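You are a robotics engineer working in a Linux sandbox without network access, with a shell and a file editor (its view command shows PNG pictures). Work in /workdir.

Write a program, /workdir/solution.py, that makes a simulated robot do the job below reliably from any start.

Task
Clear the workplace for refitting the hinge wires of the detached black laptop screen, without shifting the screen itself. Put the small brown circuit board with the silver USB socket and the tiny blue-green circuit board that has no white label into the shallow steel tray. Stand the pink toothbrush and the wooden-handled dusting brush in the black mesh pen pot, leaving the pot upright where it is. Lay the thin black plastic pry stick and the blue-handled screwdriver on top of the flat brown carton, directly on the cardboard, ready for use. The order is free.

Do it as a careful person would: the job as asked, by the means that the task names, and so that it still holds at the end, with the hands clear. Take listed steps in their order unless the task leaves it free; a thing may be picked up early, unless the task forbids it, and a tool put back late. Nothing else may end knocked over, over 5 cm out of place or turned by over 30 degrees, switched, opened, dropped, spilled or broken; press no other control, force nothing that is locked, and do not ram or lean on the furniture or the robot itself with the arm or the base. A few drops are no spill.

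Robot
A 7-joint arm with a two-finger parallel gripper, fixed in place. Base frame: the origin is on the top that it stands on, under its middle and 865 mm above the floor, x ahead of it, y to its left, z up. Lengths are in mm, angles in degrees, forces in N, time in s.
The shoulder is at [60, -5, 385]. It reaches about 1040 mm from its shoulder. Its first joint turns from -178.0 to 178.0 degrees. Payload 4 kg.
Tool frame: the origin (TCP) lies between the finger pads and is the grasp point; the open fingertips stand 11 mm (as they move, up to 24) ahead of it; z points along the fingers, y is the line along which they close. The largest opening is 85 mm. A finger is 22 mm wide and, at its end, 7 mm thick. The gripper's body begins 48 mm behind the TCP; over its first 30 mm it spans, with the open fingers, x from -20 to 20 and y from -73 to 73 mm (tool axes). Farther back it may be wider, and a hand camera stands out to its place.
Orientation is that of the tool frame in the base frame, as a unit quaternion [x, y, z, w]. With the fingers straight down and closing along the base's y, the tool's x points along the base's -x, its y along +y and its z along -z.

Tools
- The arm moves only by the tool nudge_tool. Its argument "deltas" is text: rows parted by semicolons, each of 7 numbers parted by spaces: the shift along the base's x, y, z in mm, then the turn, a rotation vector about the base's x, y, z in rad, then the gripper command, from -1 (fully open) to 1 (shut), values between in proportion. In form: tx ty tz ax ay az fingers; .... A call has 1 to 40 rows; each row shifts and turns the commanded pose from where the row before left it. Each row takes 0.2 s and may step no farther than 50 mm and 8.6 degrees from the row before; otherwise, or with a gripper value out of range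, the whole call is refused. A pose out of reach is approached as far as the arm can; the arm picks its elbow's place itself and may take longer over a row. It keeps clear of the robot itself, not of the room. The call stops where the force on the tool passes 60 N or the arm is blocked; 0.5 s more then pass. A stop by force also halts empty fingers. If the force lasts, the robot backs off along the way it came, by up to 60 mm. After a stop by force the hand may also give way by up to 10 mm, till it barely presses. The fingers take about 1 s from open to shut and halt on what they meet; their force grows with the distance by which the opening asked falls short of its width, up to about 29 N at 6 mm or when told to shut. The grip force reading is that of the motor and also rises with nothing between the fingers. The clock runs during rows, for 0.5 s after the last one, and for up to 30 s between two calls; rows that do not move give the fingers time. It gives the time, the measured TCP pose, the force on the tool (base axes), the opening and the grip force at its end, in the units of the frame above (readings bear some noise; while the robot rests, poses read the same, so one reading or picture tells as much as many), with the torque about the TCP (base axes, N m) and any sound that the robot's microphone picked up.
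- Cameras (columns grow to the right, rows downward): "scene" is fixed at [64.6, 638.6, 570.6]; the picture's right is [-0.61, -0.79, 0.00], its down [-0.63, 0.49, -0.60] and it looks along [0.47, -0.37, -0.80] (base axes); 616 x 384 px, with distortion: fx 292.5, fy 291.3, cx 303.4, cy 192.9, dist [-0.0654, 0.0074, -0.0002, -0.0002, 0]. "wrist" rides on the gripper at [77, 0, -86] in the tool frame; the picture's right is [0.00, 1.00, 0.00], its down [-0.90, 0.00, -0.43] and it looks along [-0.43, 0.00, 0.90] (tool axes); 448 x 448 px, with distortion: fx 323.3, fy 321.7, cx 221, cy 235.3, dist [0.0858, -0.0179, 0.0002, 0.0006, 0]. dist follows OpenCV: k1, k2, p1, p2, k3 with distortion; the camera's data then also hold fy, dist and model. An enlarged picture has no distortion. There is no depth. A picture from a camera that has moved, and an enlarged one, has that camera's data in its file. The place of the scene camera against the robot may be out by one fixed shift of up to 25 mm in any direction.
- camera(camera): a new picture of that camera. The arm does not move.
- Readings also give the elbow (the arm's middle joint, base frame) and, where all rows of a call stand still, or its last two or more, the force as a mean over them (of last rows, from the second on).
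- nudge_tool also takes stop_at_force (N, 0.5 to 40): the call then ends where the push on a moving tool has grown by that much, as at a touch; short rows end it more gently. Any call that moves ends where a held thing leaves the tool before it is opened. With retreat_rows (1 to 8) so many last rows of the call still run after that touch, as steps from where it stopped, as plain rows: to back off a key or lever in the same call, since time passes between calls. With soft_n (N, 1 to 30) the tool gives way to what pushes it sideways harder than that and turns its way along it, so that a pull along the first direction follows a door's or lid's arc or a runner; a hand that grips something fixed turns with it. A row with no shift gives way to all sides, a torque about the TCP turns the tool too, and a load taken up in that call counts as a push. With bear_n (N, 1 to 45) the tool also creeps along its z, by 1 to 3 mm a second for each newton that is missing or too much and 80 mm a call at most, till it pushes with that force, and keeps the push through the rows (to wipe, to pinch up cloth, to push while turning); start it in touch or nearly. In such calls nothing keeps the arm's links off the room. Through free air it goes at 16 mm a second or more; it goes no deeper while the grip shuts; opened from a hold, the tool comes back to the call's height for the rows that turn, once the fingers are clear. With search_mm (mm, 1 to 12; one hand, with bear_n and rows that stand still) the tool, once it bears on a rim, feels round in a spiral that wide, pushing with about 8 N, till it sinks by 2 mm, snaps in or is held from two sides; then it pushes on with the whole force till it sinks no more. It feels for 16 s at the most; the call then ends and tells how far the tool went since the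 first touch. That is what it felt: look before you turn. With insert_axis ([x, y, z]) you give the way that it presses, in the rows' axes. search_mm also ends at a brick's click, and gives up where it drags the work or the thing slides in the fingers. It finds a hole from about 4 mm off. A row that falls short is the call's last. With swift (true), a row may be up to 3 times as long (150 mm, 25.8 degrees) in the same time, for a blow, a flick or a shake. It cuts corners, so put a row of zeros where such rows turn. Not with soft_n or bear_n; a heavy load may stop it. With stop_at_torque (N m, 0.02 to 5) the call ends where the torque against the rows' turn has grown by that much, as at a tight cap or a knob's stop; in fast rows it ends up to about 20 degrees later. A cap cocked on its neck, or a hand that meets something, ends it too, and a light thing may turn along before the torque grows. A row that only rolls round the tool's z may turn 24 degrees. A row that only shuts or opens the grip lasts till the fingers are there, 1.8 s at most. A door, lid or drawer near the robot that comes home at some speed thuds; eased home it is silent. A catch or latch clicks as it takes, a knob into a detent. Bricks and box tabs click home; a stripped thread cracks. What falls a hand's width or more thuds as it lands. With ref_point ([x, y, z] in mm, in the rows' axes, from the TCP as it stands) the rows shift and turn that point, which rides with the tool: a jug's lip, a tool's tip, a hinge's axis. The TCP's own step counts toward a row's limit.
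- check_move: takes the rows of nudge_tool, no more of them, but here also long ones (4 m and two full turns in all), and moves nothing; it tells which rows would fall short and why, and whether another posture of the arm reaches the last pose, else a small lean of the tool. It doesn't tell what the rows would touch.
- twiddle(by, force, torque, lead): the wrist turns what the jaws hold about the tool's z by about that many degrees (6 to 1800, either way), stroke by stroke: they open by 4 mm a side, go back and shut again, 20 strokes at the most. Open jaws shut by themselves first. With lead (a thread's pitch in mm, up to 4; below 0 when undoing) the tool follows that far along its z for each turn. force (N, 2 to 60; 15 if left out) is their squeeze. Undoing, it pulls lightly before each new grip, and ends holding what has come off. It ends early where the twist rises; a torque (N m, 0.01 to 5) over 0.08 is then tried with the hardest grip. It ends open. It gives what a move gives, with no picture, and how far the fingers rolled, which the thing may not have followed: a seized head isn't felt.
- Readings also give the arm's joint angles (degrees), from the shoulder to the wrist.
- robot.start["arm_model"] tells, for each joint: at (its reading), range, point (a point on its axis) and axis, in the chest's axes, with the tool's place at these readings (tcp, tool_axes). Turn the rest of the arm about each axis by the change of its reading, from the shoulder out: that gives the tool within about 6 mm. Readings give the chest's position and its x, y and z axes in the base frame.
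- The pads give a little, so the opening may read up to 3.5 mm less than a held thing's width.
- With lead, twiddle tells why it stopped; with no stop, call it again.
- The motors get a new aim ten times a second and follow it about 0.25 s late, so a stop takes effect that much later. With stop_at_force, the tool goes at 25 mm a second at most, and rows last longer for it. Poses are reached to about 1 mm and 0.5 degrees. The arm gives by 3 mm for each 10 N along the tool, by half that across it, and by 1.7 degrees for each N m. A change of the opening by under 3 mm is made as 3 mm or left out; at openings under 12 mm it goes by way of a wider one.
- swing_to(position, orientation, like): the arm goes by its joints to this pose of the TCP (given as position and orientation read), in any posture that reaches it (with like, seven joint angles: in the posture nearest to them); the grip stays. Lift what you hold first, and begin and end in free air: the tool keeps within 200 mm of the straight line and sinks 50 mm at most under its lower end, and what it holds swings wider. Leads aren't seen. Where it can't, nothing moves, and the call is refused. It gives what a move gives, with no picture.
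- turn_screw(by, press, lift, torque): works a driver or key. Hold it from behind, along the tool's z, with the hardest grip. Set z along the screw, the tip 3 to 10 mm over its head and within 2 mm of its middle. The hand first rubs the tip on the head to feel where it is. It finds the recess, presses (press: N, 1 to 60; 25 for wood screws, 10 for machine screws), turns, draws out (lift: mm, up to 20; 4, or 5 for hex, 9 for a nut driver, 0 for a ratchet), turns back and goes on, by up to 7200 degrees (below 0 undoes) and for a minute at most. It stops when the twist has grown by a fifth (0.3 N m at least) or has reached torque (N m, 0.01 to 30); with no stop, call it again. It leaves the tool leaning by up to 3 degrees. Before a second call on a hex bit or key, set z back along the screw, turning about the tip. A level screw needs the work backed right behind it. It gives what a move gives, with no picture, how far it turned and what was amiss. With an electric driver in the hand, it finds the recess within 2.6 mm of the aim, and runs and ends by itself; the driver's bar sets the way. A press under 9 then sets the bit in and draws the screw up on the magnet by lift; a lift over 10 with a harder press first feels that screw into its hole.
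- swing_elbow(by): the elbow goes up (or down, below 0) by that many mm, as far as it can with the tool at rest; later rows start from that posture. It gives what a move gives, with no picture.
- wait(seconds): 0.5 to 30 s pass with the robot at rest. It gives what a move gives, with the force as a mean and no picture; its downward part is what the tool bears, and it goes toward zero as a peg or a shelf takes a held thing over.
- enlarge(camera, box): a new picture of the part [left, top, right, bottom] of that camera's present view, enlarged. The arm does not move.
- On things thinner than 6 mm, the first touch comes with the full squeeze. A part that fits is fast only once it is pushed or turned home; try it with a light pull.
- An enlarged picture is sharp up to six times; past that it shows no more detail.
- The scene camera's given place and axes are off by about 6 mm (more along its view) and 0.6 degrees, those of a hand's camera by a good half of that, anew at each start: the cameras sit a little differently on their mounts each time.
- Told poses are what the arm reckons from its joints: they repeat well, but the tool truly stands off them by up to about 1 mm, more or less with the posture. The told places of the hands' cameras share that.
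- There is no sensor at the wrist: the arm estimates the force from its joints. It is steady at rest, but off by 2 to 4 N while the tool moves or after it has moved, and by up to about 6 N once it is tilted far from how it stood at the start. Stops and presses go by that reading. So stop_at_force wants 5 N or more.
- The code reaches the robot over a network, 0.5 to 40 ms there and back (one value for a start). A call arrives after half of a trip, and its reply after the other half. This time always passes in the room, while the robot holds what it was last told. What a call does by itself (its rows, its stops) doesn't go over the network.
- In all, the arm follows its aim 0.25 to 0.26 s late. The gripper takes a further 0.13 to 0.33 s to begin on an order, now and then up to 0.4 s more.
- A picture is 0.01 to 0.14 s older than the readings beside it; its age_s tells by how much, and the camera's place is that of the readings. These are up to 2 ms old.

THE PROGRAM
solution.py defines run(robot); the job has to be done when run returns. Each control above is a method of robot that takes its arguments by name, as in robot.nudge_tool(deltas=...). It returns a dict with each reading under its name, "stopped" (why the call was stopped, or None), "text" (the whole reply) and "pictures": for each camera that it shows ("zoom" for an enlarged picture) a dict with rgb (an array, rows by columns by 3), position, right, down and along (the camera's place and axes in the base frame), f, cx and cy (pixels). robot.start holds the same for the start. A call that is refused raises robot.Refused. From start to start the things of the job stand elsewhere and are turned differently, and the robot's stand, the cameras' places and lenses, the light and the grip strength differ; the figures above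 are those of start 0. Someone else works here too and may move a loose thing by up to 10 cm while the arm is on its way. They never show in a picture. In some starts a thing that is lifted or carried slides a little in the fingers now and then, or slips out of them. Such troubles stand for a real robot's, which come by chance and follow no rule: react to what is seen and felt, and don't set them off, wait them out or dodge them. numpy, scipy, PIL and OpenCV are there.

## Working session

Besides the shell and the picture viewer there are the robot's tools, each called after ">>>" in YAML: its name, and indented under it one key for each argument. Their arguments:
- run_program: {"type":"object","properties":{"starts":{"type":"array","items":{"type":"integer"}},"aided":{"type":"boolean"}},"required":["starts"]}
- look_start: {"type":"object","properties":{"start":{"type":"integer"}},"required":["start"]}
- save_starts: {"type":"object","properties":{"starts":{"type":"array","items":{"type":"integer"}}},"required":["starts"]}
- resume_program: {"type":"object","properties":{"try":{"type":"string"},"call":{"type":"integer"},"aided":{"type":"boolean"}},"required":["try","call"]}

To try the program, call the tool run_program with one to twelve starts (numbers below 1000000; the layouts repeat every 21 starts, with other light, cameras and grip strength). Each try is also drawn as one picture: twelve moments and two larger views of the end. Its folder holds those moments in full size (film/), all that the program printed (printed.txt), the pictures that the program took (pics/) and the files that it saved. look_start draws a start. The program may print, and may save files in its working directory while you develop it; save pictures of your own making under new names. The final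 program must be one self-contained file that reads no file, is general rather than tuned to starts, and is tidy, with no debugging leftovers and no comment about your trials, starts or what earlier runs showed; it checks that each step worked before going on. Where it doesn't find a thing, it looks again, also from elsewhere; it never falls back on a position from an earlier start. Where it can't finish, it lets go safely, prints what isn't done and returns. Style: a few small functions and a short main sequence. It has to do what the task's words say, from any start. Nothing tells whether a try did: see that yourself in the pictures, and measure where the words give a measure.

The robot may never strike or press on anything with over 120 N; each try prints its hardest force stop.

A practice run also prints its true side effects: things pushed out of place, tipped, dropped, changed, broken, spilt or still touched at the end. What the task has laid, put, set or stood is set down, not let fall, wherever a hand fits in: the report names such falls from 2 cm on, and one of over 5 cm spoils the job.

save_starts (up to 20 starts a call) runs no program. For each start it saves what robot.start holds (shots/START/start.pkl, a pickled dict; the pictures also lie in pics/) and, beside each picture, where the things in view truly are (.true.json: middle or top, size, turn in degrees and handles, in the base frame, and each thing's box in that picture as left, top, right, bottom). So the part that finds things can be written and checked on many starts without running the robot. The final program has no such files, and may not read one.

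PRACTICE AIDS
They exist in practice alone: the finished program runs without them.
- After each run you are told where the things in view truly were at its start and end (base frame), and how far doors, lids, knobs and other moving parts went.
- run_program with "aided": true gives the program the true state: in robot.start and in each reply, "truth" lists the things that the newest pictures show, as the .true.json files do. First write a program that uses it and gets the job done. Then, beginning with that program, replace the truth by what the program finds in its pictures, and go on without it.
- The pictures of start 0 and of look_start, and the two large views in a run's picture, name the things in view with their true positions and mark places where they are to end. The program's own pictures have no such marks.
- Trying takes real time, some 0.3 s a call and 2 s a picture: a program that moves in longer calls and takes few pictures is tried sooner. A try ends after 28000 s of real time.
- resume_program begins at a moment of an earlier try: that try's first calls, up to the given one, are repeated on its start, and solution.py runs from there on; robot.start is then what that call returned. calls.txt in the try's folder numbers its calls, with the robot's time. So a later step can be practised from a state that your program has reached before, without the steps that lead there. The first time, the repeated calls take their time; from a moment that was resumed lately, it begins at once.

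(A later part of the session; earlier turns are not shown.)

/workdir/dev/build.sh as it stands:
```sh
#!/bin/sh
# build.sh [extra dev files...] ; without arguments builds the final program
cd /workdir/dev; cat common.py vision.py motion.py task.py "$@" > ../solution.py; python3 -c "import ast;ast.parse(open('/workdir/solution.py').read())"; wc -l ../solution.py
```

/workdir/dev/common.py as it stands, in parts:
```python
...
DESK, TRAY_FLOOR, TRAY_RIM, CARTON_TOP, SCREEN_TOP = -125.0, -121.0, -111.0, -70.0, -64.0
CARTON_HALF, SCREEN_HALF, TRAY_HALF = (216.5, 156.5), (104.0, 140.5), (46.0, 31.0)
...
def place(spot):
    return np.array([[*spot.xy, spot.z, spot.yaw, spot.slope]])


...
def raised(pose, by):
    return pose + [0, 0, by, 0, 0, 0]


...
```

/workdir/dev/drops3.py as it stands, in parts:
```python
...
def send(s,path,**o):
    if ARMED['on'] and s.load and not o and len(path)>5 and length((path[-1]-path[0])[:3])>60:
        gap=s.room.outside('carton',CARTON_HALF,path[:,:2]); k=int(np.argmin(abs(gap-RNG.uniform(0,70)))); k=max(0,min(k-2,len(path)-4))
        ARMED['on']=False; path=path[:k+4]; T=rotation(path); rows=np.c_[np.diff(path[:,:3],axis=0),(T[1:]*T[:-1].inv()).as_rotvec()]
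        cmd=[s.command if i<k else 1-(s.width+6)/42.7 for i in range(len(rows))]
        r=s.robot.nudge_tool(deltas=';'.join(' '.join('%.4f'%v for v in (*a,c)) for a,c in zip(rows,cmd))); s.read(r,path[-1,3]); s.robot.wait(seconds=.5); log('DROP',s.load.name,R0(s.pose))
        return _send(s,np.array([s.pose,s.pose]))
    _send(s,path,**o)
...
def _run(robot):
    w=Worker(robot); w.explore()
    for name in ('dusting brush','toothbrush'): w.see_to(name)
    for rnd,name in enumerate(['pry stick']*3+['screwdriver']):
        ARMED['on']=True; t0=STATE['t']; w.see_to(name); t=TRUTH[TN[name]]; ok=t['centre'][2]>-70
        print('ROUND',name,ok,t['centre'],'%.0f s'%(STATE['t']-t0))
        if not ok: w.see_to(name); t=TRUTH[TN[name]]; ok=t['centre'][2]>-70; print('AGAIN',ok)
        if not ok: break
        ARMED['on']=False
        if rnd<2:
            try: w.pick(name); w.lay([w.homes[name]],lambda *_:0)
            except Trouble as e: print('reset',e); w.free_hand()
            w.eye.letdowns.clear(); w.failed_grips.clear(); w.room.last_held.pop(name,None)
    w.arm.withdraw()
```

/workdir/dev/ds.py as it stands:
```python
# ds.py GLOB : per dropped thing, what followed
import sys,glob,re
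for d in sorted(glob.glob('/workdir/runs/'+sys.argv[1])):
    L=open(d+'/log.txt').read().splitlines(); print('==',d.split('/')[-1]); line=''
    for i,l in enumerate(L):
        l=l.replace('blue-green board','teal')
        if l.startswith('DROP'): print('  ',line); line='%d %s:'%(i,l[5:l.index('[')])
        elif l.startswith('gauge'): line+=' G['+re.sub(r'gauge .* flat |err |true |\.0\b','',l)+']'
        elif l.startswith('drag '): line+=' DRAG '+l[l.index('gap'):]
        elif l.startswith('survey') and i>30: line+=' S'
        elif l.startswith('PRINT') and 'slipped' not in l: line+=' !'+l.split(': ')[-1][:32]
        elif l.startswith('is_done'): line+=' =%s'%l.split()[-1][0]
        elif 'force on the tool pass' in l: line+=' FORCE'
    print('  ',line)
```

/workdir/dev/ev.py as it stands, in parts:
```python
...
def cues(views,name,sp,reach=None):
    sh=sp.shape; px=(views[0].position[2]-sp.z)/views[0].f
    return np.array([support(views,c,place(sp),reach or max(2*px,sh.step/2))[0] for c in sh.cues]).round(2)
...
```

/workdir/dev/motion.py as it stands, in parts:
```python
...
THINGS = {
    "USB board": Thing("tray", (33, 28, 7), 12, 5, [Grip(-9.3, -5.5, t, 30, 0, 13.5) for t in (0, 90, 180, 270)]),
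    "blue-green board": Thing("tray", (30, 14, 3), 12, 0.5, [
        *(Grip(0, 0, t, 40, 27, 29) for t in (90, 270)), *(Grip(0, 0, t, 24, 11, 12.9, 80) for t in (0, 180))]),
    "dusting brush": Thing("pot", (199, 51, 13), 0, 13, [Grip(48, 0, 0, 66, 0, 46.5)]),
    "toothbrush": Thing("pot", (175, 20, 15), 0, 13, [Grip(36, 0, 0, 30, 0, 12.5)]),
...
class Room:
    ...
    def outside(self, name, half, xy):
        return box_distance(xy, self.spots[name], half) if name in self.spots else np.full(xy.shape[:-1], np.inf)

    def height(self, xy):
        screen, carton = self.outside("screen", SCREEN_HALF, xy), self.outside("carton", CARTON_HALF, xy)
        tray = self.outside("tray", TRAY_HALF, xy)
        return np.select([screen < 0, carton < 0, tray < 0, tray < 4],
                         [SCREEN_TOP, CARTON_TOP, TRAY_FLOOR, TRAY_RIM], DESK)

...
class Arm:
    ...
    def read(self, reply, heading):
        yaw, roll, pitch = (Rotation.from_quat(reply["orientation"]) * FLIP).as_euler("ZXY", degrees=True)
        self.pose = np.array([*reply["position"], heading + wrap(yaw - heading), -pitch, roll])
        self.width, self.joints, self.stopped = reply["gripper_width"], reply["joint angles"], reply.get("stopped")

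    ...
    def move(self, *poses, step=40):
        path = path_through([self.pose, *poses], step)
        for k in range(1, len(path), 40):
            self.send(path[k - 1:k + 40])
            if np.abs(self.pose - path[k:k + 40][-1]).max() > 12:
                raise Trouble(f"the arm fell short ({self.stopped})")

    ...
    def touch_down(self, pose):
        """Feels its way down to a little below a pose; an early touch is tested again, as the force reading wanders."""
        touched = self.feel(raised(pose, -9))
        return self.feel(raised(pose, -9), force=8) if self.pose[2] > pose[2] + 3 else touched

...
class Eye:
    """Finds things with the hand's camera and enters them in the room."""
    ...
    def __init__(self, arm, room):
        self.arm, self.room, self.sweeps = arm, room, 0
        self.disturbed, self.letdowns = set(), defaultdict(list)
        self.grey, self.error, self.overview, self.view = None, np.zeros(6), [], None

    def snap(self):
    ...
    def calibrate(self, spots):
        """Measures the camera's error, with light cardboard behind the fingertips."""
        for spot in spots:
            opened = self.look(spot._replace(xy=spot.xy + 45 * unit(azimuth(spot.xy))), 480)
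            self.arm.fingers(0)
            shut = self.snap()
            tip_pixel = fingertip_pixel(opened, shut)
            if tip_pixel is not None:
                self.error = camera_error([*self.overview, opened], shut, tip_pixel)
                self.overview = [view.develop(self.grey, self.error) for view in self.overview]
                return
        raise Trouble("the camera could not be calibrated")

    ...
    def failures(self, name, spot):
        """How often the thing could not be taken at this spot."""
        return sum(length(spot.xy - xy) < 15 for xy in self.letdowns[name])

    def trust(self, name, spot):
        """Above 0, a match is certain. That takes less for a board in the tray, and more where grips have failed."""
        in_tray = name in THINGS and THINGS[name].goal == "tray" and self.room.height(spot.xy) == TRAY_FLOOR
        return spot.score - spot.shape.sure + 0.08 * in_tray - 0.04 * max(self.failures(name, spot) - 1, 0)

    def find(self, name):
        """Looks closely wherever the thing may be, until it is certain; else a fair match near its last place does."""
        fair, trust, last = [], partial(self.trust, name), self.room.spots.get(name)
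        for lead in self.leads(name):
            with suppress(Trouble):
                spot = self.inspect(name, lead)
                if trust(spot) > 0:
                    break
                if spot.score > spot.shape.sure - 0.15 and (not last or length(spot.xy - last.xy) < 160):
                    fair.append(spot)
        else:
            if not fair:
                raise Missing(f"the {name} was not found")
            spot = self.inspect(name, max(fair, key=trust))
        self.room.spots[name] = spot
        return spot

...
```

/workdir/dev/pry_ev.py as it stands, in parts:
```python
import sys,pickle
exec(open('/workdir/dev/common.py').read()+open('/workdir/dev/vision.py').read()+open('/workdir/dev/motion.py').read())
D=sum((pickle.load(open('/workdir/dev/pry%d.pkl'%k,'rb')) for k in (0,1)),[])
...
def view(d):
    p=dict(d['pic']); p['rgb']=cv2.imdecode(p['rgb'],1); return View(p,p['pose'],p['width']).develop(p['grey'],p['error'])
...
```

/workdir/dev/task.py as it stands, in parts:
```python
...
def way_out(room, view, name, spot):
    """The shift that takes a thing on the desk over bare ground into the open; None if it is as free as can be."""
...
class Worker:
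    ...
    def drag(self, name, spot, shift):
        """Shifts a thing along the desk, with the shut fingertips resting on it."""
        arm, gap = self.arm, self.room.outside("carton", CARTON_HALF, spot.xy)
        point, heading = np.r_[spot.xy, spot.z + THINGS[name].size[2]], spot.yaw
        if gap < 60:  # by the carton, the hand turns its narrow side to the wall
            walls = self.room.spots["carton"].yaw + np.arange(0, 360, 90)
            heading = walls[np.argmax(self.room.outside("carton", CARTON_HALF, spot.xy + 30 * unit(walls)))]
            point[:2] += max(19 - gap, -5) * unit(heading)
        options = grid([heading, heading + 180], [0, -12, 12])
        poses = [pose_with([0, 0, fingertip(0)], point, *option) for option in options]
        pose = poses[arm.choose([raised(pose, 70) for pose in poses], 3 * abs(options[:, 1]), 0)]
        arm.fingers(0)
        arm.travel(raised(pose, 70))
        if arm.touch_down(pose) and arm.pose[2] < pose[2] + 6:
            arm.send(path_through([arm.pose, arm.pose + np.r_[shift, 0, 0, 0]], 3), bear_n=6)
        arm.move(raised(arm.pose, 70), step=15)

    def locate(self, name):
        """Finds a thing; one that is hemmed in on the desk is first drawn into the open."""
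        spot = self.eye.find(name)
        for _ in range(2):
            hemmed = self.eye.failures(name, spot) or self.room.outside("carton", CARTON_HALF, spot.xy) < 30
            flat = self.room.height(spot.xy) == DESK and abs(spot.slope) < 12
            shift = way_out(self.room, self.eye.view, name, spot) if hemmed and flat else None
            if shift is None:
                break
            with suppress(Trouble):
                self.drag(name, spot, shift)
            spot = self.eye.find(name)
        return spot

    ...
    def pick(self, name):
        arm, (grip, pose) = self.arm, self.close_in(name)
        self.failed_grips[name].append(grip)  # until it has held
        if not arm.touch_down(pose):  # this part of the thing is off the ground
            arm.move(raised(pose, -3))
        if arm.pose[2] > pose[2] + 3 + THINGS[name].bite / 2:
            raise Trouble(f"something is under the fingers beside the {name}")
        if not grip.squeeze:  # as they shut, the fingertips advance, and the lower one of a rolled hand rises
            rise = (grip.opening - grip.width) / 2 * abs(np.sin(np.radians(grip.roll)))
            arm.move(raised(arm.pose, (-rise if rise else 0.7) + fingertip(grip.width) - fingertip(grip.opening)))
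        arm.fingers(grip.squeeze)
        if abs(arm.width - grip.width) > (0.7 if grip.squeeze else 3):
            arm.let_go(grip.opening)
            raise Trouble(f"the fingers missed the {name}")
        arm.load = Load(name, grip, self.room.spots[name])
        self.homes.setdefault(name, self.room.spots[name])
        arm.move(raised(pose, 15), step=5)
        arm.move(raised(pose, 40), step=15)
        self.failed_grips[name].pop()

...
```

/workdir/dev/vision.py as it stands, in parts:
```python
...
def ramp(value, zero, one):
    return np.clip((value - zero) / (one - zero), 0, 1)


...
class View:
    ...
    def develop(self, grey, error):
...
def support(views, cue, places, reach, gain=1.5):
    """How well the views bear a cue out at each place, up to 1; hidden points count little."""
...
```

```bash
cd /workdir; python3 - <<'E'
p='dev/task.py'; s=open(p).read()
old="""        if not arm.touch_down(pose):  # this part of the thing is off the ground
            arm.move(raised(pose, -3))
"""
assert old in s; s=s.replace(old,"        arm.touch_down(pose)\n")
old=s[s.index("            hemmed = self.eye.failures"):s.index("            if shift is None:")]
new='''            hemmed = self.eye.failures(name, spot) or self.room.outside("carton", CARTON_HALF, spot.xy) < 30
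            may_drag = self.room.height(spot.xy) == DESK and abs(spot.slope) < 12 and self.eye.trust(name, spot) > -0.08
            shift = way_out(self.room, self.eye.view, name, spot) if hemmed and may_drag else None
'''
s=s.replace(old,new); open(p,'w').write(s)
p='dev/motion.py'; s=open(p).read()
old=s[s.index("    def trust(self, name, spot):"):s.index("    def find(self, name):")]
new='''    def trust(self, name, spot):
        """Above 0, a match is certain. That takes less where the place speaks for it, more where grips have failed."""
        credit = 0.08 * (name in THINGS and THINGS[name].goal == "tray" and self.room.height(spot.xy) == TRAY_FLOOR)
        if name == "pry stick" and name in self.disturbed:  # a dark streak that was not there at first
            credit = 0.1 * ramp(support(self.first_overview, spot.shape.cues[0], place(spot), 0)[0], 0.6, 0.2)
        return spot.score - spot.shape.sure + credit - 0.04 * max(self.failures(name, spot) - 1, 0)

'''
s=s.replace(old,new)
old="        self.grey, self.error, self.overview, self.view = None, np.zeros(6), [], None\n"
assert old in s; s=s.replace(old,"        self.grey, self.error, self.view = None, np.zeros(6), None\n        self.overview, self.first_overview = [], []\n")
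old="                self.overview = [view.develop(self.grey, self.error) for view in self.overview]\n"
assert old in s; s=s.replace(old,"                self.overview = self.first_overview = [view.develop(self.grey, self.error) for view in self.overview]\n")
old="                if spot.score > spot.shape.sure - 0.15 and (not last"
assert old in s
open(p,'w').write(s)
E
awk 'length>120' dev/task.py dev/motion.py; grep -n "fair" dev/motion.py
```

```text
341:        """Looks closely wherever the thing may be, until it is certain; else a fair match near its last place does."""
342:        fair, trust, last = [], partial(self.trust, name), self.room.spots.get(name)
349:                    fair.append(spot)
351:            if not fair:
353:            spot = self.inspect(name, max(fair, key=trust))
```

```bash
cd /workdir; sed -i 's/if spot.score > spot.shape.sure - 0.15 and (not last/if trust(spot) > -0.15 and (not last/' dev/motion.py; python3 - <<'E'
p='/workdir/dev/drops3.py'; s=open(p).read()
s=s.replace("['pry stick']*3+['screwdriver']","['pry stick']*4").replace("if rnd<2:","if rnd<3:").replace("RNG.uniform(0,70)","RNG.uniform(-10,90)")
s+='''
_find=Eye.find
def find(s,name):
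    if STATE['t']>2200: raise SystemExit('dev time out')
    return _find(s,name)
Eye.find=find
'''
open(p,'w').write(s)
E
dev/build.sh harness.py drops3.py; rm -f runs/0[01]*/pics.pkl; rm -rf runs/0[012]*/pics
```

```text
1186 ../solution.py
```

>>> run_program:
  starts: [24,38,41,37,22,31]
  aided: true

```text
start 24: the program crashed; ended at 2201 s after 1387 calls; force stops 0; side effects: pry stick was dropped, not set down; plastic pry stick was let fall 8 cm into its place; picture: runs/045_start24/film.png
truly, at the start (base frame, mm): brown USB socket board middle [660.0, -325.0, -61.0], turned -67.0 degrees; screw tray top [488.0, 249.0, -121.0], turned -80.0 degrees; small green circuit board middle [512.0, -7.0, -69.0], turned 170.0 degrees; steel screw tray middle [488.0, 249.0, -118.0], turned -80.0 degrees; pink toothbrush middle [532.0, -76.0, -63.0], turned 44.0 degrees; pen pot middle [785.0, 342.0, -75.0], turned -45.0 degrees; dusting brush middle [522.0, -152.0, -64.0], turned 37.0 degrees; plastic pry stick middle [745.0, 139.0, -123.0], turned 46.0 degrees; flat carton middle [606.0, -113.0, -98.0], turned -45.0 degrees; small cross screwdriver middle [617.0, 193.0, -119.0], turned 78.0 degrees; foam can cap middle [412.0, -22.0, 157.0], turned 39.0 degrees; foam cleaner can middle [412.0, -22.0, 40.0], turned 39.0 degrees; steel bracket middle [471.0, 38.0, -69.0], turned 20.0 degrees; wireless card middle [657.0, 347.0, -124.0], turned -39.0 degrees; spare memory module middle [700.0, 318.0, -124.0], turned -45.0 degrees
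truly, at the end (base frame, mm): brown USB socket board middle [660.0, -325.0, -61.0], turned -67.0 degrees; screw tray top [488.0, 249.0, -121.0], turned -80.0 degrees; small green circuit board middle [512.0, -7.0, -69.0], turned 170.0 degrees; steel screw tray middle [488.0, 249.0, -118.0], turned -80.0 degrees; pink toothbrush middle [791.0, 369.0, -37.0], turned 28.0 degrees; pen pot middle [785.0, 343.0, -75.0], turned -45.0 degrees; dusting brush middle [807.0, 349.0, -36.0], turned 25.0 degrees; plastic pry stick middle [663.0, 58.0, -122.0], turned -46.0 degrees; flat carton middle [606.0, -113.0, -98.0], turned -45.0 degrees; small cross screwdriver middle [617.0, 193.0, -119.0], turned 78.0 degrees; foam can cap middle [412.0, -22.0, 157.0], turned 39.0 degrees; foam cleaner can middle [412.0, -22.0, 40.0], turned 39.0 degrees; curved tweezers leg middle [628.0, -66.0, -66.0], turned to -0.0 degrees (shut 0.0, open 3.0); curved tweezers middle [629.0, -67.0, -69.0], turned -75.0 degrees; rubber bumper middle [499.0, -35.0, -69.0], turned -58.0 degrees; screen panel middle [677.0, -245.0, -66.0], turned -45.0 degrees
truly, parts that move: curved tweezers leg turns from 0 (shut) to 3 (open) degrees: -0 at the start, -0 to -0 on the way, -0 at the end; straight tweezers leg turns from 0 (shut) to 3 (open) degrees: -0 at the start, -0 to 0.5 on the way, -0 at the end; far hinge arm turns from 0 (shut) to 120 (open) degrees: 0 at the start, 0 to 0 on the way, 0 at the end; far hinge outer screw turns from 0 (shut) to 720 (open) degrees: 0 at the start, 0 to 0 on the way, 0 at the end; far hinge inner screw turns from 0 (shut) to 720 (open) degrees: 0 at the start, 0 to 0 on the way, 0 at the end
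[166] pry stick: the pry stick slipped out
[994] ROUND pry stick True [647.0, 0.0, -68.0] 858 s
[1062] pry stick: the pry stick slipped out
[1113] ROUND pry stick True [648.0, 0.0, -68.0] 84 s
[1183] pry stick: the pry stick slipped out
[1592] ROUND pry stick True [647.0, 1.0, -68.0] 442 s
[1661] pry stick: the pry stick slipped out
[1917] pry stick: no pose is within reach and clear
[1992] pry stick: no pose is within reach and clear
dev time out

start 38: the program ran to its end; ended at 1498 s after 973 calls; force stops 0; side effects: none; picture: runs/045_start38/film.png
truly, at the start (base frame, mm): brown USB socket board middle [704.0, -188.0, -61.0], turned 92.0 degrees; screw tray top [616.0, 285.0, -121.0], turned -63.0 degrees; small green circuit board middle [518.0, 146.0, -69.0], turned -58.0 degrees; steel screw tray middle [616.0, 285.0, -118.0], turned -63.0 degrees; pink toothbrush middle [497.0, -40.0, -63.0], turned 44.0 degrees; pen pot middle [749.0, 378.0, -75.0], turned -45.0 degrees; dusting brush middle [487.0, -116.0, -64.0], turned 37.0 degrees; plastic pry stick middle [710.0, 174.0, -123.0], turned 46.0 degrees; flat carton middle [571.0, -78.0, -98.0], turned -45.0 degrees; small cross screwdriver middle [684.0, 196.0, -119.0], turned 49.0 degrees; foam can cap middle [377.0, 13.0, 157.0], turned 39.0 degrees; foam cleaner can middle [377.0, 13.0, 40.0], turned 39.0 degrees; curved tweezers leg middle [592.0, -31.0, -66.0], turned to -0.0 degrees (shut 0.0, open 3.0); curved tweezers middle [593.0, -31.0, -69.0], turned -75.0 degrees; rubber bumper middle [463.0, 0.0, -69.0], turned -58.0 degrees; steel bracket middle [436.0, 73.0, -69.0], turned 20.0 degrees
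truly, at the end (base frame, mm): brown USB socket board middle [704.0, -188.0, -61.0], turned 92.0 degrees; screw tray top [616.0, 285.0, -121.0], turned -63.0 degrees; small green circuit board middle [518.0, 146.0, -69.0], turned -58.0 degrees; steel screw tray middle [616.0, 285.0, -118.0], turned -63.0 degrees; pink toothbrush middle [752.0, 405.0, -38.0], turned 27.0 degrees; pen pot middle [749.0, 378.0, -75.0], turned -45.0 degrees; dusting brush middle [769.0, 388.0, -36.0], turned 30.0 degrees; plastic pry stick middle [512.0, 42.0, -68.0], turned 15.0 degrees; flat carton middle [571.0, -78.0, -98.0], turned -45.0 degrees; small cross screwdriver middle [683.0, 201.0, -119.0], turned 55.0 degrees; foam can cap middle [377.0, 14.0, 157.0], turned 39.0 degrees; foam cleaner can middle [377.0, 14.0, 40.0], turned 39.0 degrees; rubber bumper middle [464.0, 1.0, -69.0], turned -58.0 degrees; steel bracket middle [436.0, 73.0, -69.0], turned 20.0 degrees; curved tweezers leg middle [593.0, -30.0, -66.0], turned to -0.0 degrees (shut 0.0, open 3.0); curved tweezers middle [594.0, -31.0, -69.0], turned -75.0 degrees
truly, parts that move: curved tweezers leg turns from 0 (shut) to 3 (open) degrees: -0 at the start, -0 to -0 on the way, -0 at the end; straight tweezers leg turns from 0 (shut) to 3 (open) degrees: -0 at the start, -0 to -0 on the way, -0 at the end; near hinge arm turns from 0 (shut) to 120 (open) degrees: 0 at the start, 0 to 0 on the way, 0 at the end; far hinge arm turns from 0 (shut) to 120 (open) degrees: 0 at the start, 0 to 0 on the way, 0 at the end; far hinge outer screw turns from 0 (shut) to 720 (open) degrees: 0 at the start, 0 to 0 on the way, 0 at the end; far hinge inner screw turns from 0 (shut) to 720 (open) degrees: 0 at the start,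 0 to 0 on the way, 0 at the end
[172] pry stick: the pry stick slipped out
[243] ROUND pry stick True [518.0, 45.0, -68.0] 100 s
[307] pry stick: the pry stick slipped out
[358] ROUND pry stick True [514.0, 43.0, -68.0] 83 s
[422] pry stick: the pry stick slipped out
[1049] pry stick: the pry stick did not stay where it was seen
[1379] ROUND pry stick True [529.0, 46.0, -68.0] 989 s
[1445] pry stick: the pry stick slipped out
[1495] ROUND pry stick True [512.0, 42.0, -68.0] 83 s

start 41: the program ran to its end; ended at 636 s after 432 calls; force stops 0; side effects: none; picture: runs/045_start41/film.png
truly, at the start (base frame, mm): brown USB socket board middle [646.0, -177.0, -61.0], turned -137.0 degrees; screw tray top [500.0, 285.0, -121.0], turned -109.0 degrees; small green circuit board middle [475.0, 47.0, -69.0], turned 75.0 degrees; steel screw tray middle [500.0, 285.0, -118.0], turned -109.0 degrees; pink toothbrush middle [403.0, -95.0, -63.0], turned -135.0 degrees; pen pot middle [714.0, 342.0, -75.0], turned -45.0 degrees; dusting brush middle [451.0, -152.0, -64.0], turned 37.0 degrees; plastic pry stick middle [674.0, 139.0, -123.0], turned 46.0 degrees; flat carton middle [535.0, -113.0, -98.0], turned -45.0 degrees; small cross screwdriver middle [649.0, 160.0, -119.0], turned 49.0 degrees; foam can cap middle [341.0, -22.0, 157.0], turned 39.0 degrees; screen panel middle [606.0, -245.0, -66.0], turned -45.0 degrees; detached screen housing middle [606.0, -246.0, -66.0], turned -45.0 degrees; near hinge arm middle [585.0, -403.0, -61.0], turned to 0.0 degrees (shut 0.0, open 120.0); short curled black aerial wire middle [629.0, -361.0, -62.0]; long black aerial wire middle [611.0, -413.0, -75.0]
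truly, at the end (base frame, mm): brown USB socket board middle [646.0, -177.0, -61.0], turned -137.0 degrees; screw tray top [500.0, 285.0, -121.0], turned -109.0 degrees; small green circuit board middle [475.0, 47.0, -69.0], turned 75.0 degrees; steel screw tray middle [500.0, 285.0, -118.0], turned -109.0 degrees; pink toothbrush middle [721.0, 369.0, -35.0], turned 27.0 degrees; pen pot middle [714.0, 342.0, -75.0], turned -45.0 degrees; dusting brush middle [735.0, 350.0, -36.0], turned 26.0 degrees; plastic pry stick middle [506.0, -2.0, -68.0], turned 44.0 degrees; flat carton middle [535.0, -113.0, -98.0], turned -45.0 degrees; small cross screwdriver middle [649.0, 161.0, -119.0], turned 49.0 degrees; foam can cap middle [342.0, -22.0, 157.0], turned 39.0 degrees; foam cleaner can middle [342.0, -22.0, 40.0], turned 39.0 degrees; curved tweezers leg middle [557.0, -66.0, -66.0], turned to -0.0 degrees (shut 0.0, open 3.0); curved tweezers middle [558.0, -67.0, -69.0], turned -75.0 degrees; rubber bumper middle [428.0, -35.0, -69.0], turned -58.0 degrees; steel bracket middle [401.0, 37.0, -69.0], turned 20.0 degrees
truly, parts that move: near hinge arm turns from 0 (shut) to 120 (open) degrees: 0 at the start, 0 to 0 on the way, 0 at the end; curved tweezers leg turns from 0 (shut) to 3 (open) degrees: -0 at the start, -0 to -0 on the way, -0 at the end; straight tweezers leg turns from 0 (shut) to 3 (open) degrees: -0 at the start, -0 to -0 on the way, -0 at the end
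[182] pry stick: the pry stick slipped out
[238] ROUND pry stick True [496.0, -11.0, -68.0] 88 s
[304] pry stick: the pry stick slipped out
[375] ROUND pry stick True [502.0, -6.0, -68.0] 103 s
[440] pry stick: the pry stick slipped out
[514] ROUND pry stick True [505.0, -2.0, -68.0] 106 s
[579] pry stick: the pry stick slipped out
[633] ROUND pry stick True [506.0, -2.0, -68.0] 86 s

start 37: the program ran to its end; ended at 644 s after 430 calls; force stops 0; side effects: none; picture: runs/045_start37/film.png
truly, at the start (base frame, mm): brown USB socket board middle [665.0, -112.0, -61.0], turned 106.0 degrees; screw tray top [544.0, 375.0, -121.0], turned -49.0 degrees; small green circuit board middle [612.0, 34.0, -69.0], turned -3.0 degrees; steel screw tray middle [544.0, 375.0, -118.0], turned -49.0 degrees; pink toothbrush middle [497.0, -40.0, -63.0], turned 44.0 degrees; pen pot middle [749.0, 378.0, -75.0], turned -45.0 degrees; dusting brush middle [487.0, -116.0, -64.0], turned 37.0 degrees; plastic pry stick middle [710.0, 174.0, -123.0], turned 46.0 degrees; flat carton middle [571.0, -78.0, -98.0], turned -45.0 degrees; small cross screwdriver middle [474.0, 241.0, -119.0], turned -142.0 degrees; foam can cap middle [377.0, 13.0, 157.0], turned 39.0 degrees; foam cleaner can middle [377.0, 13.0, 40.0], turned 39.0 degrees; curved tweezers leg middle [592.0, -31.0, -66.0], turned to -0.0 degrees (shut 0.0, open 3.0); curved tweezers middle [593.0, -31.0, -69.0], turned -75.0 degrees; rubber bumper middle [463.0, 0.0, -69.0], turned -58.0 degrees; steel bracket middle [436.0, 73.0, -69.0], turned 20.0 degrees
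truly, at the end (base frame, mm): brown USB socket board middle [665.0, -112.0, -61.0], turned 106.0 degrees; screw tray top [544.0, 375.0, -121.0], turned -49.0 degrees; small green circuit board middle [553.0, 57.0, -69.0], turned -3.0 degrees; steel screw tray middle [544.0, 375.0, -118.0], turned -49.0 degrees; pink toothbrush middle [753.0, 406.0, -35.0], turned 30.0 degrees; pen pot middle [749.0, 378.0, -75.0], turned -45.0 degrees; dusting brush middle [769.0, 389.0, -36.0], turned 29.0 degrees; plastic pry stick middle [503.0, -76.0, -67.0], turned -45.0 degrees; flat carton middle [571.0, -78.0, -98.0], turned -45.0 degrees; small cross screwdriver middle [474.0, 241.0, -119.0], turned -142.0 degrees; foam can cap middle [377.0, 13.0, 157.0], turned 39.0 degrees; foam cleaner can middle [377.0, 13.0, 40.0], turned 39.0 degrees; curved tweezers leg middle [592.0, -31.0, -66.0], turned to -0.0 degrees (shut 0.0, open 3.0); curved tweezers middle [593.0, -31.0, -69.0], turned -75.0 degrees; rubber bumper middle [463.0, 0.0, -69.0], turned -58.0 degrees; steel bracket middle [436.0, 73.0, -69.0], turned 20.0 degrees
truly, parts that move: curved tweezers leg turns from 0 (shut) to 3 (open) degrees: -0 at the start, -0 to -0 on the way, -0 at the end; straight tweezers leg turns from 0 (shut) to 3 (open) degrees: -0 at the start, -0 to -0 on the way, -0 at the end
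[174] pry stick: the pry stick slipped out
[230] ROUND pry stick True [515.0, -9.0, -68.0] 87 s
[298] pry stick: the pry stick slipped out
[348] ROUND pry stick True [492.0, -63.0, -68.0] 82 s
[416] pry stick: the pry stick slipped out
[448] pry stick: the pry stick slipped out
[502] ROUND pry stick True [519.0, -21.0, -68.0] 119 s
[571] pry stick: the pry stick slipped out
[640] ROUND pry stick True [503.0, -76.0, -67.0] 101 s

start 22: the program ran to its end; ended at 590 s after 413 calls; force stops 0; side effects: none; picture: runs/045_start22/film.png
truly, at the start (base frame, mm): brown USB socket board middle [648.0, 368.0, -61.0], turned -126.0 degrees; screw tray top [235.0, 594.0, -121.0], turned 153.0 degrees; small green circuit board middle [473.0, 469.0, -69.0], turned 25.0 degrees; steel screw tray middle [235.0, 594.0, -118.0], turned 153.0 degrees; pink toothbrush middle [430.0, 323.0, -63.0], turned 89.0 degrees; pen pot middle [313.0, 797.0, -75.0], turned 0.0 degrees; dusting brush middle [477.0, 262.0, -64.0], turned 82.0 degrees; plastic pry stick middle [439.0, 599.0, -123.0], turned 95.0 degrees; flat carton middle [508.0, 348.0, -98.0], turned 0.0 degrees; small cross screwdriver middle [396.0, 622.0, -119.0], turned 94.0 degrees; foam can cap middle [307.0, 276.0, 157.0], turned 84.0 degrees; foam cleaner can middle [307.0, 276.0, 40.0], turned 84.0 degrees; steel bracket middle [307.0, 360.0, -69.0], turned 65.0 degrees
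truly, at the end (base frame, mm): brown USB socket board middle [648.0, 368.0, -61.0], turned -126.0 degrees; screw tray top [235.0, 594.0, -121.0], turned 153.0 degrees; small green circuit board middle [473.0, 469.0, -69.0], turned 25.0 degrees; steel screw tray middle [235.0, 594.0, -118.0], turned 153.0 degrees; pink toothbrush middle [296.0, 820.0, -35.0], turned 69.0 degrees; pen pot middle [313.0, 797.0, -75.0], turned 0.0 degrees; dusting brush middle [319.0, 818.0, -36.0], turned 71.0 degrees; plastic pry stick middle [405.0, 398.0, -68.0], turned 90.0 degrees; flat carton middle [509.0, 349.0, -98.0], turned 0.0 degrees; small cross screwdriver middle [396.0, 622.0, -119.0], turned 94.0 degrees; foam can cap middle [307.0, 276.0, 157.0], turned 84.0 degrees; foam cleaner can middle [307.0, 276.0, 40.0], turned 84.0 degrees; curved tweezers leg middle [491.0, 397.0, -66.0], turned to -0.0 degrees (shut 0.0, open 3.0); curved tweezers middle [492.0, 397.0, -69.0], turned -30.0 degrees; rubber bumper middle [378.0, 328.0, -69.0], turned -13.0 degrees; steel bracket middle [307.0, 360.0, -69.0], turned 65.0 degrees
truly, parts that move: curved tweezers leg turns from 0 (shut) to 3 (open) degrees: -0 at the start, -0 to -0 on the way, -0 at the end; straight tweezers leg turns from 0 (shut) to 3 (open) degrees: -0 at the start, -0 to -0 on the way, -0 at the end
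[174] pry stick: the pry stick slipped out
[244] ROUND pry stick True [404.0, 409.0, -68.0] 100 s
[309] pry stick: the pry stick slipped out
[359] ROUND pry stick True [404.0, 396.0, -68.0] 83 s
[422] pry stick: the pry stick slipped out
[472] ROUND pry stick True [405.0, 388.0, -68.0] 81 s
[535] pry stick: the pry stick slipped out
[587] ROUND pry stick True [405.0, 398.0, -68.0] 82 s

start 31: the program ran to its end; ended at 676 s after 439 calls; force stops 0; side effects: none; picture: runs/045_start31/film.png
truly, at the start (base frame, mm): brown USB socket board middle [596.0, 425.0, -61.0], turned 105.0 degrees; screw tray top [165.0, 612.0, -121.0], turned -76.0 degrees; small green circuit board middle [322.0, 479.0, -69.0], turned -132.0 degrees; steel screw tray middle [165.0, 612.0, -118.0], turned -76.0 degrees; pink toothbrush middle [380.0, 373.0, -63.0], turned 89.0 degrees; pen pot middle [263.0, 847.0, -75.0], turned 0.0 degrees; dusting brush middle [427.0, 312.0, -64.0], turned 82.0 degrees; plastic pry stick middle [379.0, 675.0, -123.0], turned 91.0 degrees; flat carton middle [458.0, 398.0, -98.0], turned 0.0 degrees; small cross screwdriver middle [346.0, 672.0, -119.0], turned 94.0 degrees; foam can cap middle [257.0, 326.0, 157.0], turned 84.0 degrees; foam cleaner can middle [257.0, 326.0, 40.0], turned 84.0 degrees; screen panel middle [602.0, 355.0, -66.0], turned 0.0 degrees; detached screen housing middle [602.0, 355.0, -66.0], turned 0.0 degrees; near hinge arm middle [698.0, 229.0, -61.0], turned to 0.0 degrees (shut 0.0, open 120.0); short curled black aerial wire middle [700.0, 290.0, -62.0]
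truly, at the end (base frame, mm): brown USB socket board middle [596.0, 425.0, -61.0], turned 105.0 degrees; screw tray top [165.0, 612.0, -121.0], turned -76.0 degrees; small green circuit board middle [324.0, 476.0, -69.0], turned -131.0 degrees; steel screw tray middle [165.0, 612.0, -118.0], turned -76.0 degrees; pink toothbrush middle [245.0, 868.0, -35.0], turned 77.0 degrees; pen pot middle [263.0, 847.0, -75.0], turned 0.0 degrees; dusting brush middle [268.0, 869.0, -36.0], turned 80.0 degrees; plastic pry stick middle [393.0, 352.0, -68.0], turned 0.0 degrees; flat carton middle [459.0, 398.0, -98.0], turned 0.0 degrees; small cross screwdriver middle [344.0, 674.0, -119.0], turned 92.0 degrees; foam can cap middle [257.0, 326.0, 157.0], turned 84.0 degrees; foam cleaner can middle [257.0, 326.0, 40.0], turned 84.0 degrees; rubber bumper middle [328.0, 378.0, -69.0], turned -13.0 degrees; curved tweezers leg middle [441.0, 447.0, -66.0], turned to -0.0 degrees (shut 0.0, open 3.0); curved tweezers middle [442.0, 447.0, -69.0], turned -30.0 degrees; steel bracket middle [257.0, 410.0, -69.0], turned 65.0 degrees
truly, parts that move: near hinge arm turns from 0 (shut) to 120 (open) degrees: 0 at the start, 0 to 0 on the way, 0 at the end; curved tweezers leg turns from 0 (shut) to 3 (open) degrees: -0 at the start, -0 to -0 on the way, -0 at the end; straight tweezers leg turns from 0 (shut) to 3 (open) degrees: -0 at the start, -0 to 0.3 on the way, -0 at the end
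[176] pry stick: the pry stick slipped out
[228] ROUND pry stick True [401.0, 400.0, -67.0] 84 s
[300] pry stick: the pry stick slipped out
[353] ROUND pry stick True [399.0, 402.0, -67.0] 86 s
[428] pry stick: the pry stick slipped out
[461] pry stick: the fingers missed the pry stick
[544] ROUND pry stick True [403.0, 400.0, -68.0] 149 s
[622] pry stick: the pry stick slipped out
[672] ROUND pry stick True [393.0, 352.0, -68.0] 86 s
```

```bash
cd /workdir && cat dev/build.sh && wc -l dev/common.py dev/vision.py dev/motion.py dev/task.py && python3 dev/ds.py 045_start24 | tail -60
```

```text
#!/bin/sh
# build.sh [extra dev files...] ; without arguments builds the final program
cd /workdir/dev; cat common.py vision.py motion.py task.py "$@" > ../solution.py; python3 -c "import ast;ast.parse(open('/workdir/solution.py').read())"; wc -l ../solution.py
  119 dev/common.py
  321 dev/vision.py
  369 dev/motion.py
  283 dev/task.py
 1092 total
== 045_start24
    =T =T
   140 pry stick : G[0.61 -> 0.61 z -125 slope 0 [-13.5  -0.8] 178.4 z -120 tilt 177] S G[0.57 -> 0.57 z -125 slope 0 [-0.1  0.4] 0.1 z -120 tilt 177] G[0.55 -> 0.55 z -125 slope 0 [ 159.  -129.1] 158.1 z -120 tilt 177] G[0.61 -> 0.61 z -125 slope 0 [161.9 -95. ] 157.6 z -120 tilt 177] G[0.59 -> 0.59 z -125 slope 0 [132.2 127.2] -104.7 z -120 tilt 177] S G[0.57 -> 0.57 z -125 slope 0 [0.2 0.1] 0.2 z -120 tilt 177] G[0.59 -> 0.59 z -125 slope 0 [162. -96.] 157.8 z -120 tilt 177] G[0.62 -> 0.62 z -125 slope 0 [162.  -94.9] 157.6 z -120 tilt 177] G[0.58 -> 0.58 z -125 slope 0 [-9.3  0.2] -179.6 z -120 tilt 177] G[0.59 -> 0.59 z -125 slope 0 [16.6  0. ] 177.7 z -120 tilt 177] G[0.60 -> 0.60 z -125 slope 0 [16.7  0.7] 178.1 z -120 tilt 177] S G[0.57 -> 0.57 z -125 slope 0 [0.  0.3] 0.2 z -120 tilt 177] G[0.56 -> 0.56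 z -125 slope 0 [ 157.5 -129. ] 159.1 z -120 tilt 177] G[0.60 -> 0.60 z -125 slope 0 [-76.2 240.4] -121.4 z -120 tilt 177] G[0.64 -> 0.64 z -125 slope 0 [125.9 130.6] -111.6 z -120 tilt 177] S G[0.57 -> 0.57 z -125 slope 0 [-11.5   0.3] -179.5 z -120 tilt 177] G[0.65 -> 0.65 z -125 slope 0 [239.  -41.8] 71.2 z -120 tilt 177] G[0.63 -> 0.63 z -125 slope 0 [161.8 -94.9] 157.6 z -120 tilt 177] G[0.57 -> 0.57 z -125 slope 0 [-11.4  -0.1] -179.3 z -120 tilt 177] G[0.61 -> 0.61 z -125 slope 0 [-9.6  0.3] -179.3 z -120 tilt 177] G[0.62 -> 0.62 z -125 slope 0 [-9.9  0.4] -179.3 z -120 tilt 177] S G[0.58 -> 0.58 z -125 slope 0 [17.1  1. ] 178.4 z -120 tilt 177] G[0.65 -> 0.65 z -125 slope 0 [237.1 -48.8] 71.6 z -120 tilt 177] G[0.63 -> 0.63 z -125 slope 0 [132.2 127.2] -104.5 z -120 tilt 177] G[0.57 -> 0.57 z -125 slope 0 [-0.   0.6] 0.4 z -120 tilt 177] S G[0.59 -> 0.59 z -125 slope 0 [-10.6   0.4] -179.3 z -120 tilt 177] G[0.53 -> 0.53 z -125 slope 0 [ 157.5 -129.4] 159.1 z -120 tilt 177] G[0.63 -> 0.63 z -125 slope 0 [-76.  240.3] -121.4 z -120 tilt 177] G[0.65 -> 0.65 z -125 slope 0 [125.7 130.1] -111.6 z -120 tilt 177] G[0.58 -> 0.58 z -125 slope 0 [17.1  0.2] 177.4 z -120 tilt 177] G[0.57 -> 0.57 z -125 slope 0 [-10.2   0.4] -179.3 z -120 tilt 177] S G[0.58 -> 0.58 z -125 slope 0 [16.9  0.3] 177.5 z -120 tilt 177] G[0.64 -> 0.64 z -125 slope 0 [237.8 -43.8] -108.9 z -120 tilt 177] G[0.61 -> 0.61 z -125 slope 0 [161.7 -95.1] 157.6 z -120 tilt 177] G[0.66 -> 0.66 z -125 slope 0 [125.9 130.3] -111.5 z -120 tilt 177] S G[0.58 -> 0.58 z -125 slope 0 [-10.    0.1] -179.3 z -120 tilt 177] G[0.66 -> 0.66 z -125 slope 0 [134.7 -87.5] 157 z -120 tilt 177] G[0.63 -> 0.63 z -125 slope 0 [161.9 -95.5] 157.8 z -120 tilt 177] G[0.57 -> 0.57 z -125 slope 0 [-9.5  0.3] -179.3 z -120 tilt 177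] G[0.57 -> 0.57 z -125 slope 0 [-0.4  0.3] 0.2 z -120 tilt 177] G[0.95 -> 0.95 z -70 slope 0 [-0.1  0.5] -0.2 z -68 tilt 176] =T !PRINT ROUND pry stick True [647. G[0.95 -> 0.95 z -70 slope 0 [-0.1 -0. ] -0.2 z -68 tilt 176] G[0.90 -> 0.90 z -125 slope 0 [-0.6 -0.5] -0.2 z -122 tilt 176]
   724 pry stick : G[0.88 -> 0.88 z -125 slope 0 [-0.3 -0.8] 0.2 z -122 tilt 176] G[0.95 -> 0.95 z -70 slope 0 [-0.2 -0.1] 0.2 z -68 tilt 176] =T !PRINT ROUND pry stick True [648. G[0.95 -> 0.95 z -70 slope 0 [-0.3 -0.2] 0.2 z -68 tilt 176] G[0.91 -> 0.91 z -125 slope 0 [-1.2 -0.2] 0 z -122 tilt 176]
   837 pry stick : G[0.72 -> 0.64 z -125 slope 0 [-5.9 -0.2] -0.1 z -121 tilt 178] S G[0.61 -> 0.56 z -125 slope 0 [-0.5 -0.2] 0 z -121 tilt 178] G[0.63 -> 0.63 z -125 slope 0 [186.4 -24.8] -0.4 z -121 tilt 178] G[0.60 -> 0.60 z -125 slope 0 [ 95.7 181.9] -86.5 z -121 tilt 178] G[0.65 -> 0.65 z -125 slope 0 [11.7 -0.3] 0.1 z -121 tilt 178] S G[0.70 -> 0.70 z -125 slope 0 [-8.5 -0.5] -179.9 z -121 tilt 178] G[0.62 -> 0.62 z -125 slope 0 [-8.6 -0.1] -179.9 z -121 tilt 178] S G[0.61 -> 0.61 z -125 slope 0 [-7.  -0.3] 179.8 z -121 tilt 178] G[0.65 -> 0.65 z -125 slope 0 [249.9  46.7] 89.6 z -121 tilt 178] G[0.62 -> 0.62 z -125 slope 0 [-8.6 -0.2] -179.9 z -121 tilt 178] G[0.61 -> 0.61 z -125 slope 0 [ 88.6 182.5] -93.5 z -121 tilt 178] S G[0.58 -> 0.58 z -125 slope 0 [-8.4 -0.1] 180 z -121 tilt 178] G[0.59 -> 0.59 z -125 slope 0 [199.1 -53.7] 175.8 z -121 tilt 178] G[0.43 -> 0.43 z -125 slope 0 [-67.8 115.7] -49.6 z -121 tilt 178] G[0.69 -> 0.62 z -125 slope 0 [-10.4  -0.7] -1 z -121 tilt 178] G[0.66 -> 0.66 z -125 slope 0 [-7.1 -0.2] -179.9 z -121 tilt 178] G[0.68 -> 0.68 z -125 slope 0 [-6.4 -0.5] 179.8 z -121 tilt 178] G[0.95 -> 0.95 z -70 slope 0 [-1.2 -0.1] -0.6 z -68 tilt 176] =T !PRINT ROUND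 pry stick True [647. G[0.95 -> 0.95 z -70 slope 0 [-0.9 -0.1] -0.6 z -68 tilt 176] G[0.91 -> 0.91 z -125 slope 0 [-0.8  0. ] -0.5 z -122 tilt 176]
   1157 pry stick : G[0.77 -> 0.79 z -123 slope 6 [-0.7  0.7] 0.4 z -122 tilt 97] DRAG gap 9 shift [32, 32] moved [-2, -3] G[0.70 -> 0.70 z -125 slope 0 [-1.5 -2.6] -1.9 z -122 tilt 176] S G[0.63 -> 0.63 z -125 slope 0 [254.9 112.5] 94.5 z -122 tilt 176] G[0.58 -> 0.58 z -125 slope 0 [207.1  32.6] -179.4 z -122 tilt 176] G[0.59 -> 0.59 z -125 slope 0 [ 90.2 213.8] -80.3 z -122 tilt 176] G[0.54 -> 0.54 z -125 slope 0 [205.6  -0.5] -178.9 z -122 tilt 176] S G[0.63 -> 0.63 z -125 slope 0 [176.3  29.2] -179.7 z -122 tilt 176] G[0.57 -> 0.57 z -125 slope 0 [ 2.146e+02 -2.000e-01] -178.9 z -122 tilt 176] G[0.56 -> 0.56 z -125 slope 0 [168.3  30.7] 5.5 z -122 tilt 176] G[0.64 -> 0.64 z -125 slope 0 [ 83.9 226.1] -88.7 z -122 tilt 176] G[0.70 -> 0.70 z -125 slope 0 [-1.  -2.6] -1.9 z -122 tilt 176] DRAG gap 3 shift [32, 32] moved [1, 0] G[0.76 -> 0.76 z -125 slope 0 [-0.2 -1.4] -1.2 z -122 tilt 90] !no pose is within reach and clea G[0.75 -> 0.75 z -125 slope 0 [-0.2 -1.4] -1.2 z -122 tilt 90] DRAG gap 2 shift [32, 32] moved [1, 1] G[0.78 -> 0.78 z -125 slope 0 [-0.3 -1.3] -1.2 z -122 tilt 90] DRAG gap 2 shift [32, 32] moved [1, 1] G[0.79 -> 0.79 z -125 slope 0 [ 0.4 -1.3] -1.2 z -122 tilt 90] !no pose is within reach and clea G[0.76 -> 0.76 z -125 slope 0 [-0.  -1.4] -1.2 z -122 tilt 90] S G[0.63 -> 0.63 z -125 slope 0 [255.4 106.4] -85.7 z -122 tilt 90] G[0.67 -> 0.67 z -125 slope 0 [ 84.5 228.1] -88.7 z -122 tilt 90] G[0.42 -> 0.42 z -125 slope 0 [-65.8 147.8] -44.6 z -122 tilt 90] G[0.64 -> 0.64 z -125 slope 0 [205.8  34.6] -179.4 z -122 tilt 90] S G[0.63 -> 0.63 z -125 slope 0 [33.9 -1.1] -0.6 z -122 tilt 90] G[0.62 -> 0.62 z -125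 slope 0 [205.8  34.9] -179.4 z -122 tilt 90] G[0.59 -> 0.59 z -125 slope 0 [102.7  99.2] 91.6 z -122 tilt 90] G[0.60 -> 0.60 z -125 slope 0 [ 91.4 227.7] -81.6 z -122 tilt 90] G[0.78 -> 0.78 z -125 slope 0 [-0.2 -1.4] -1.2 z -122 tilt 90] =F
```

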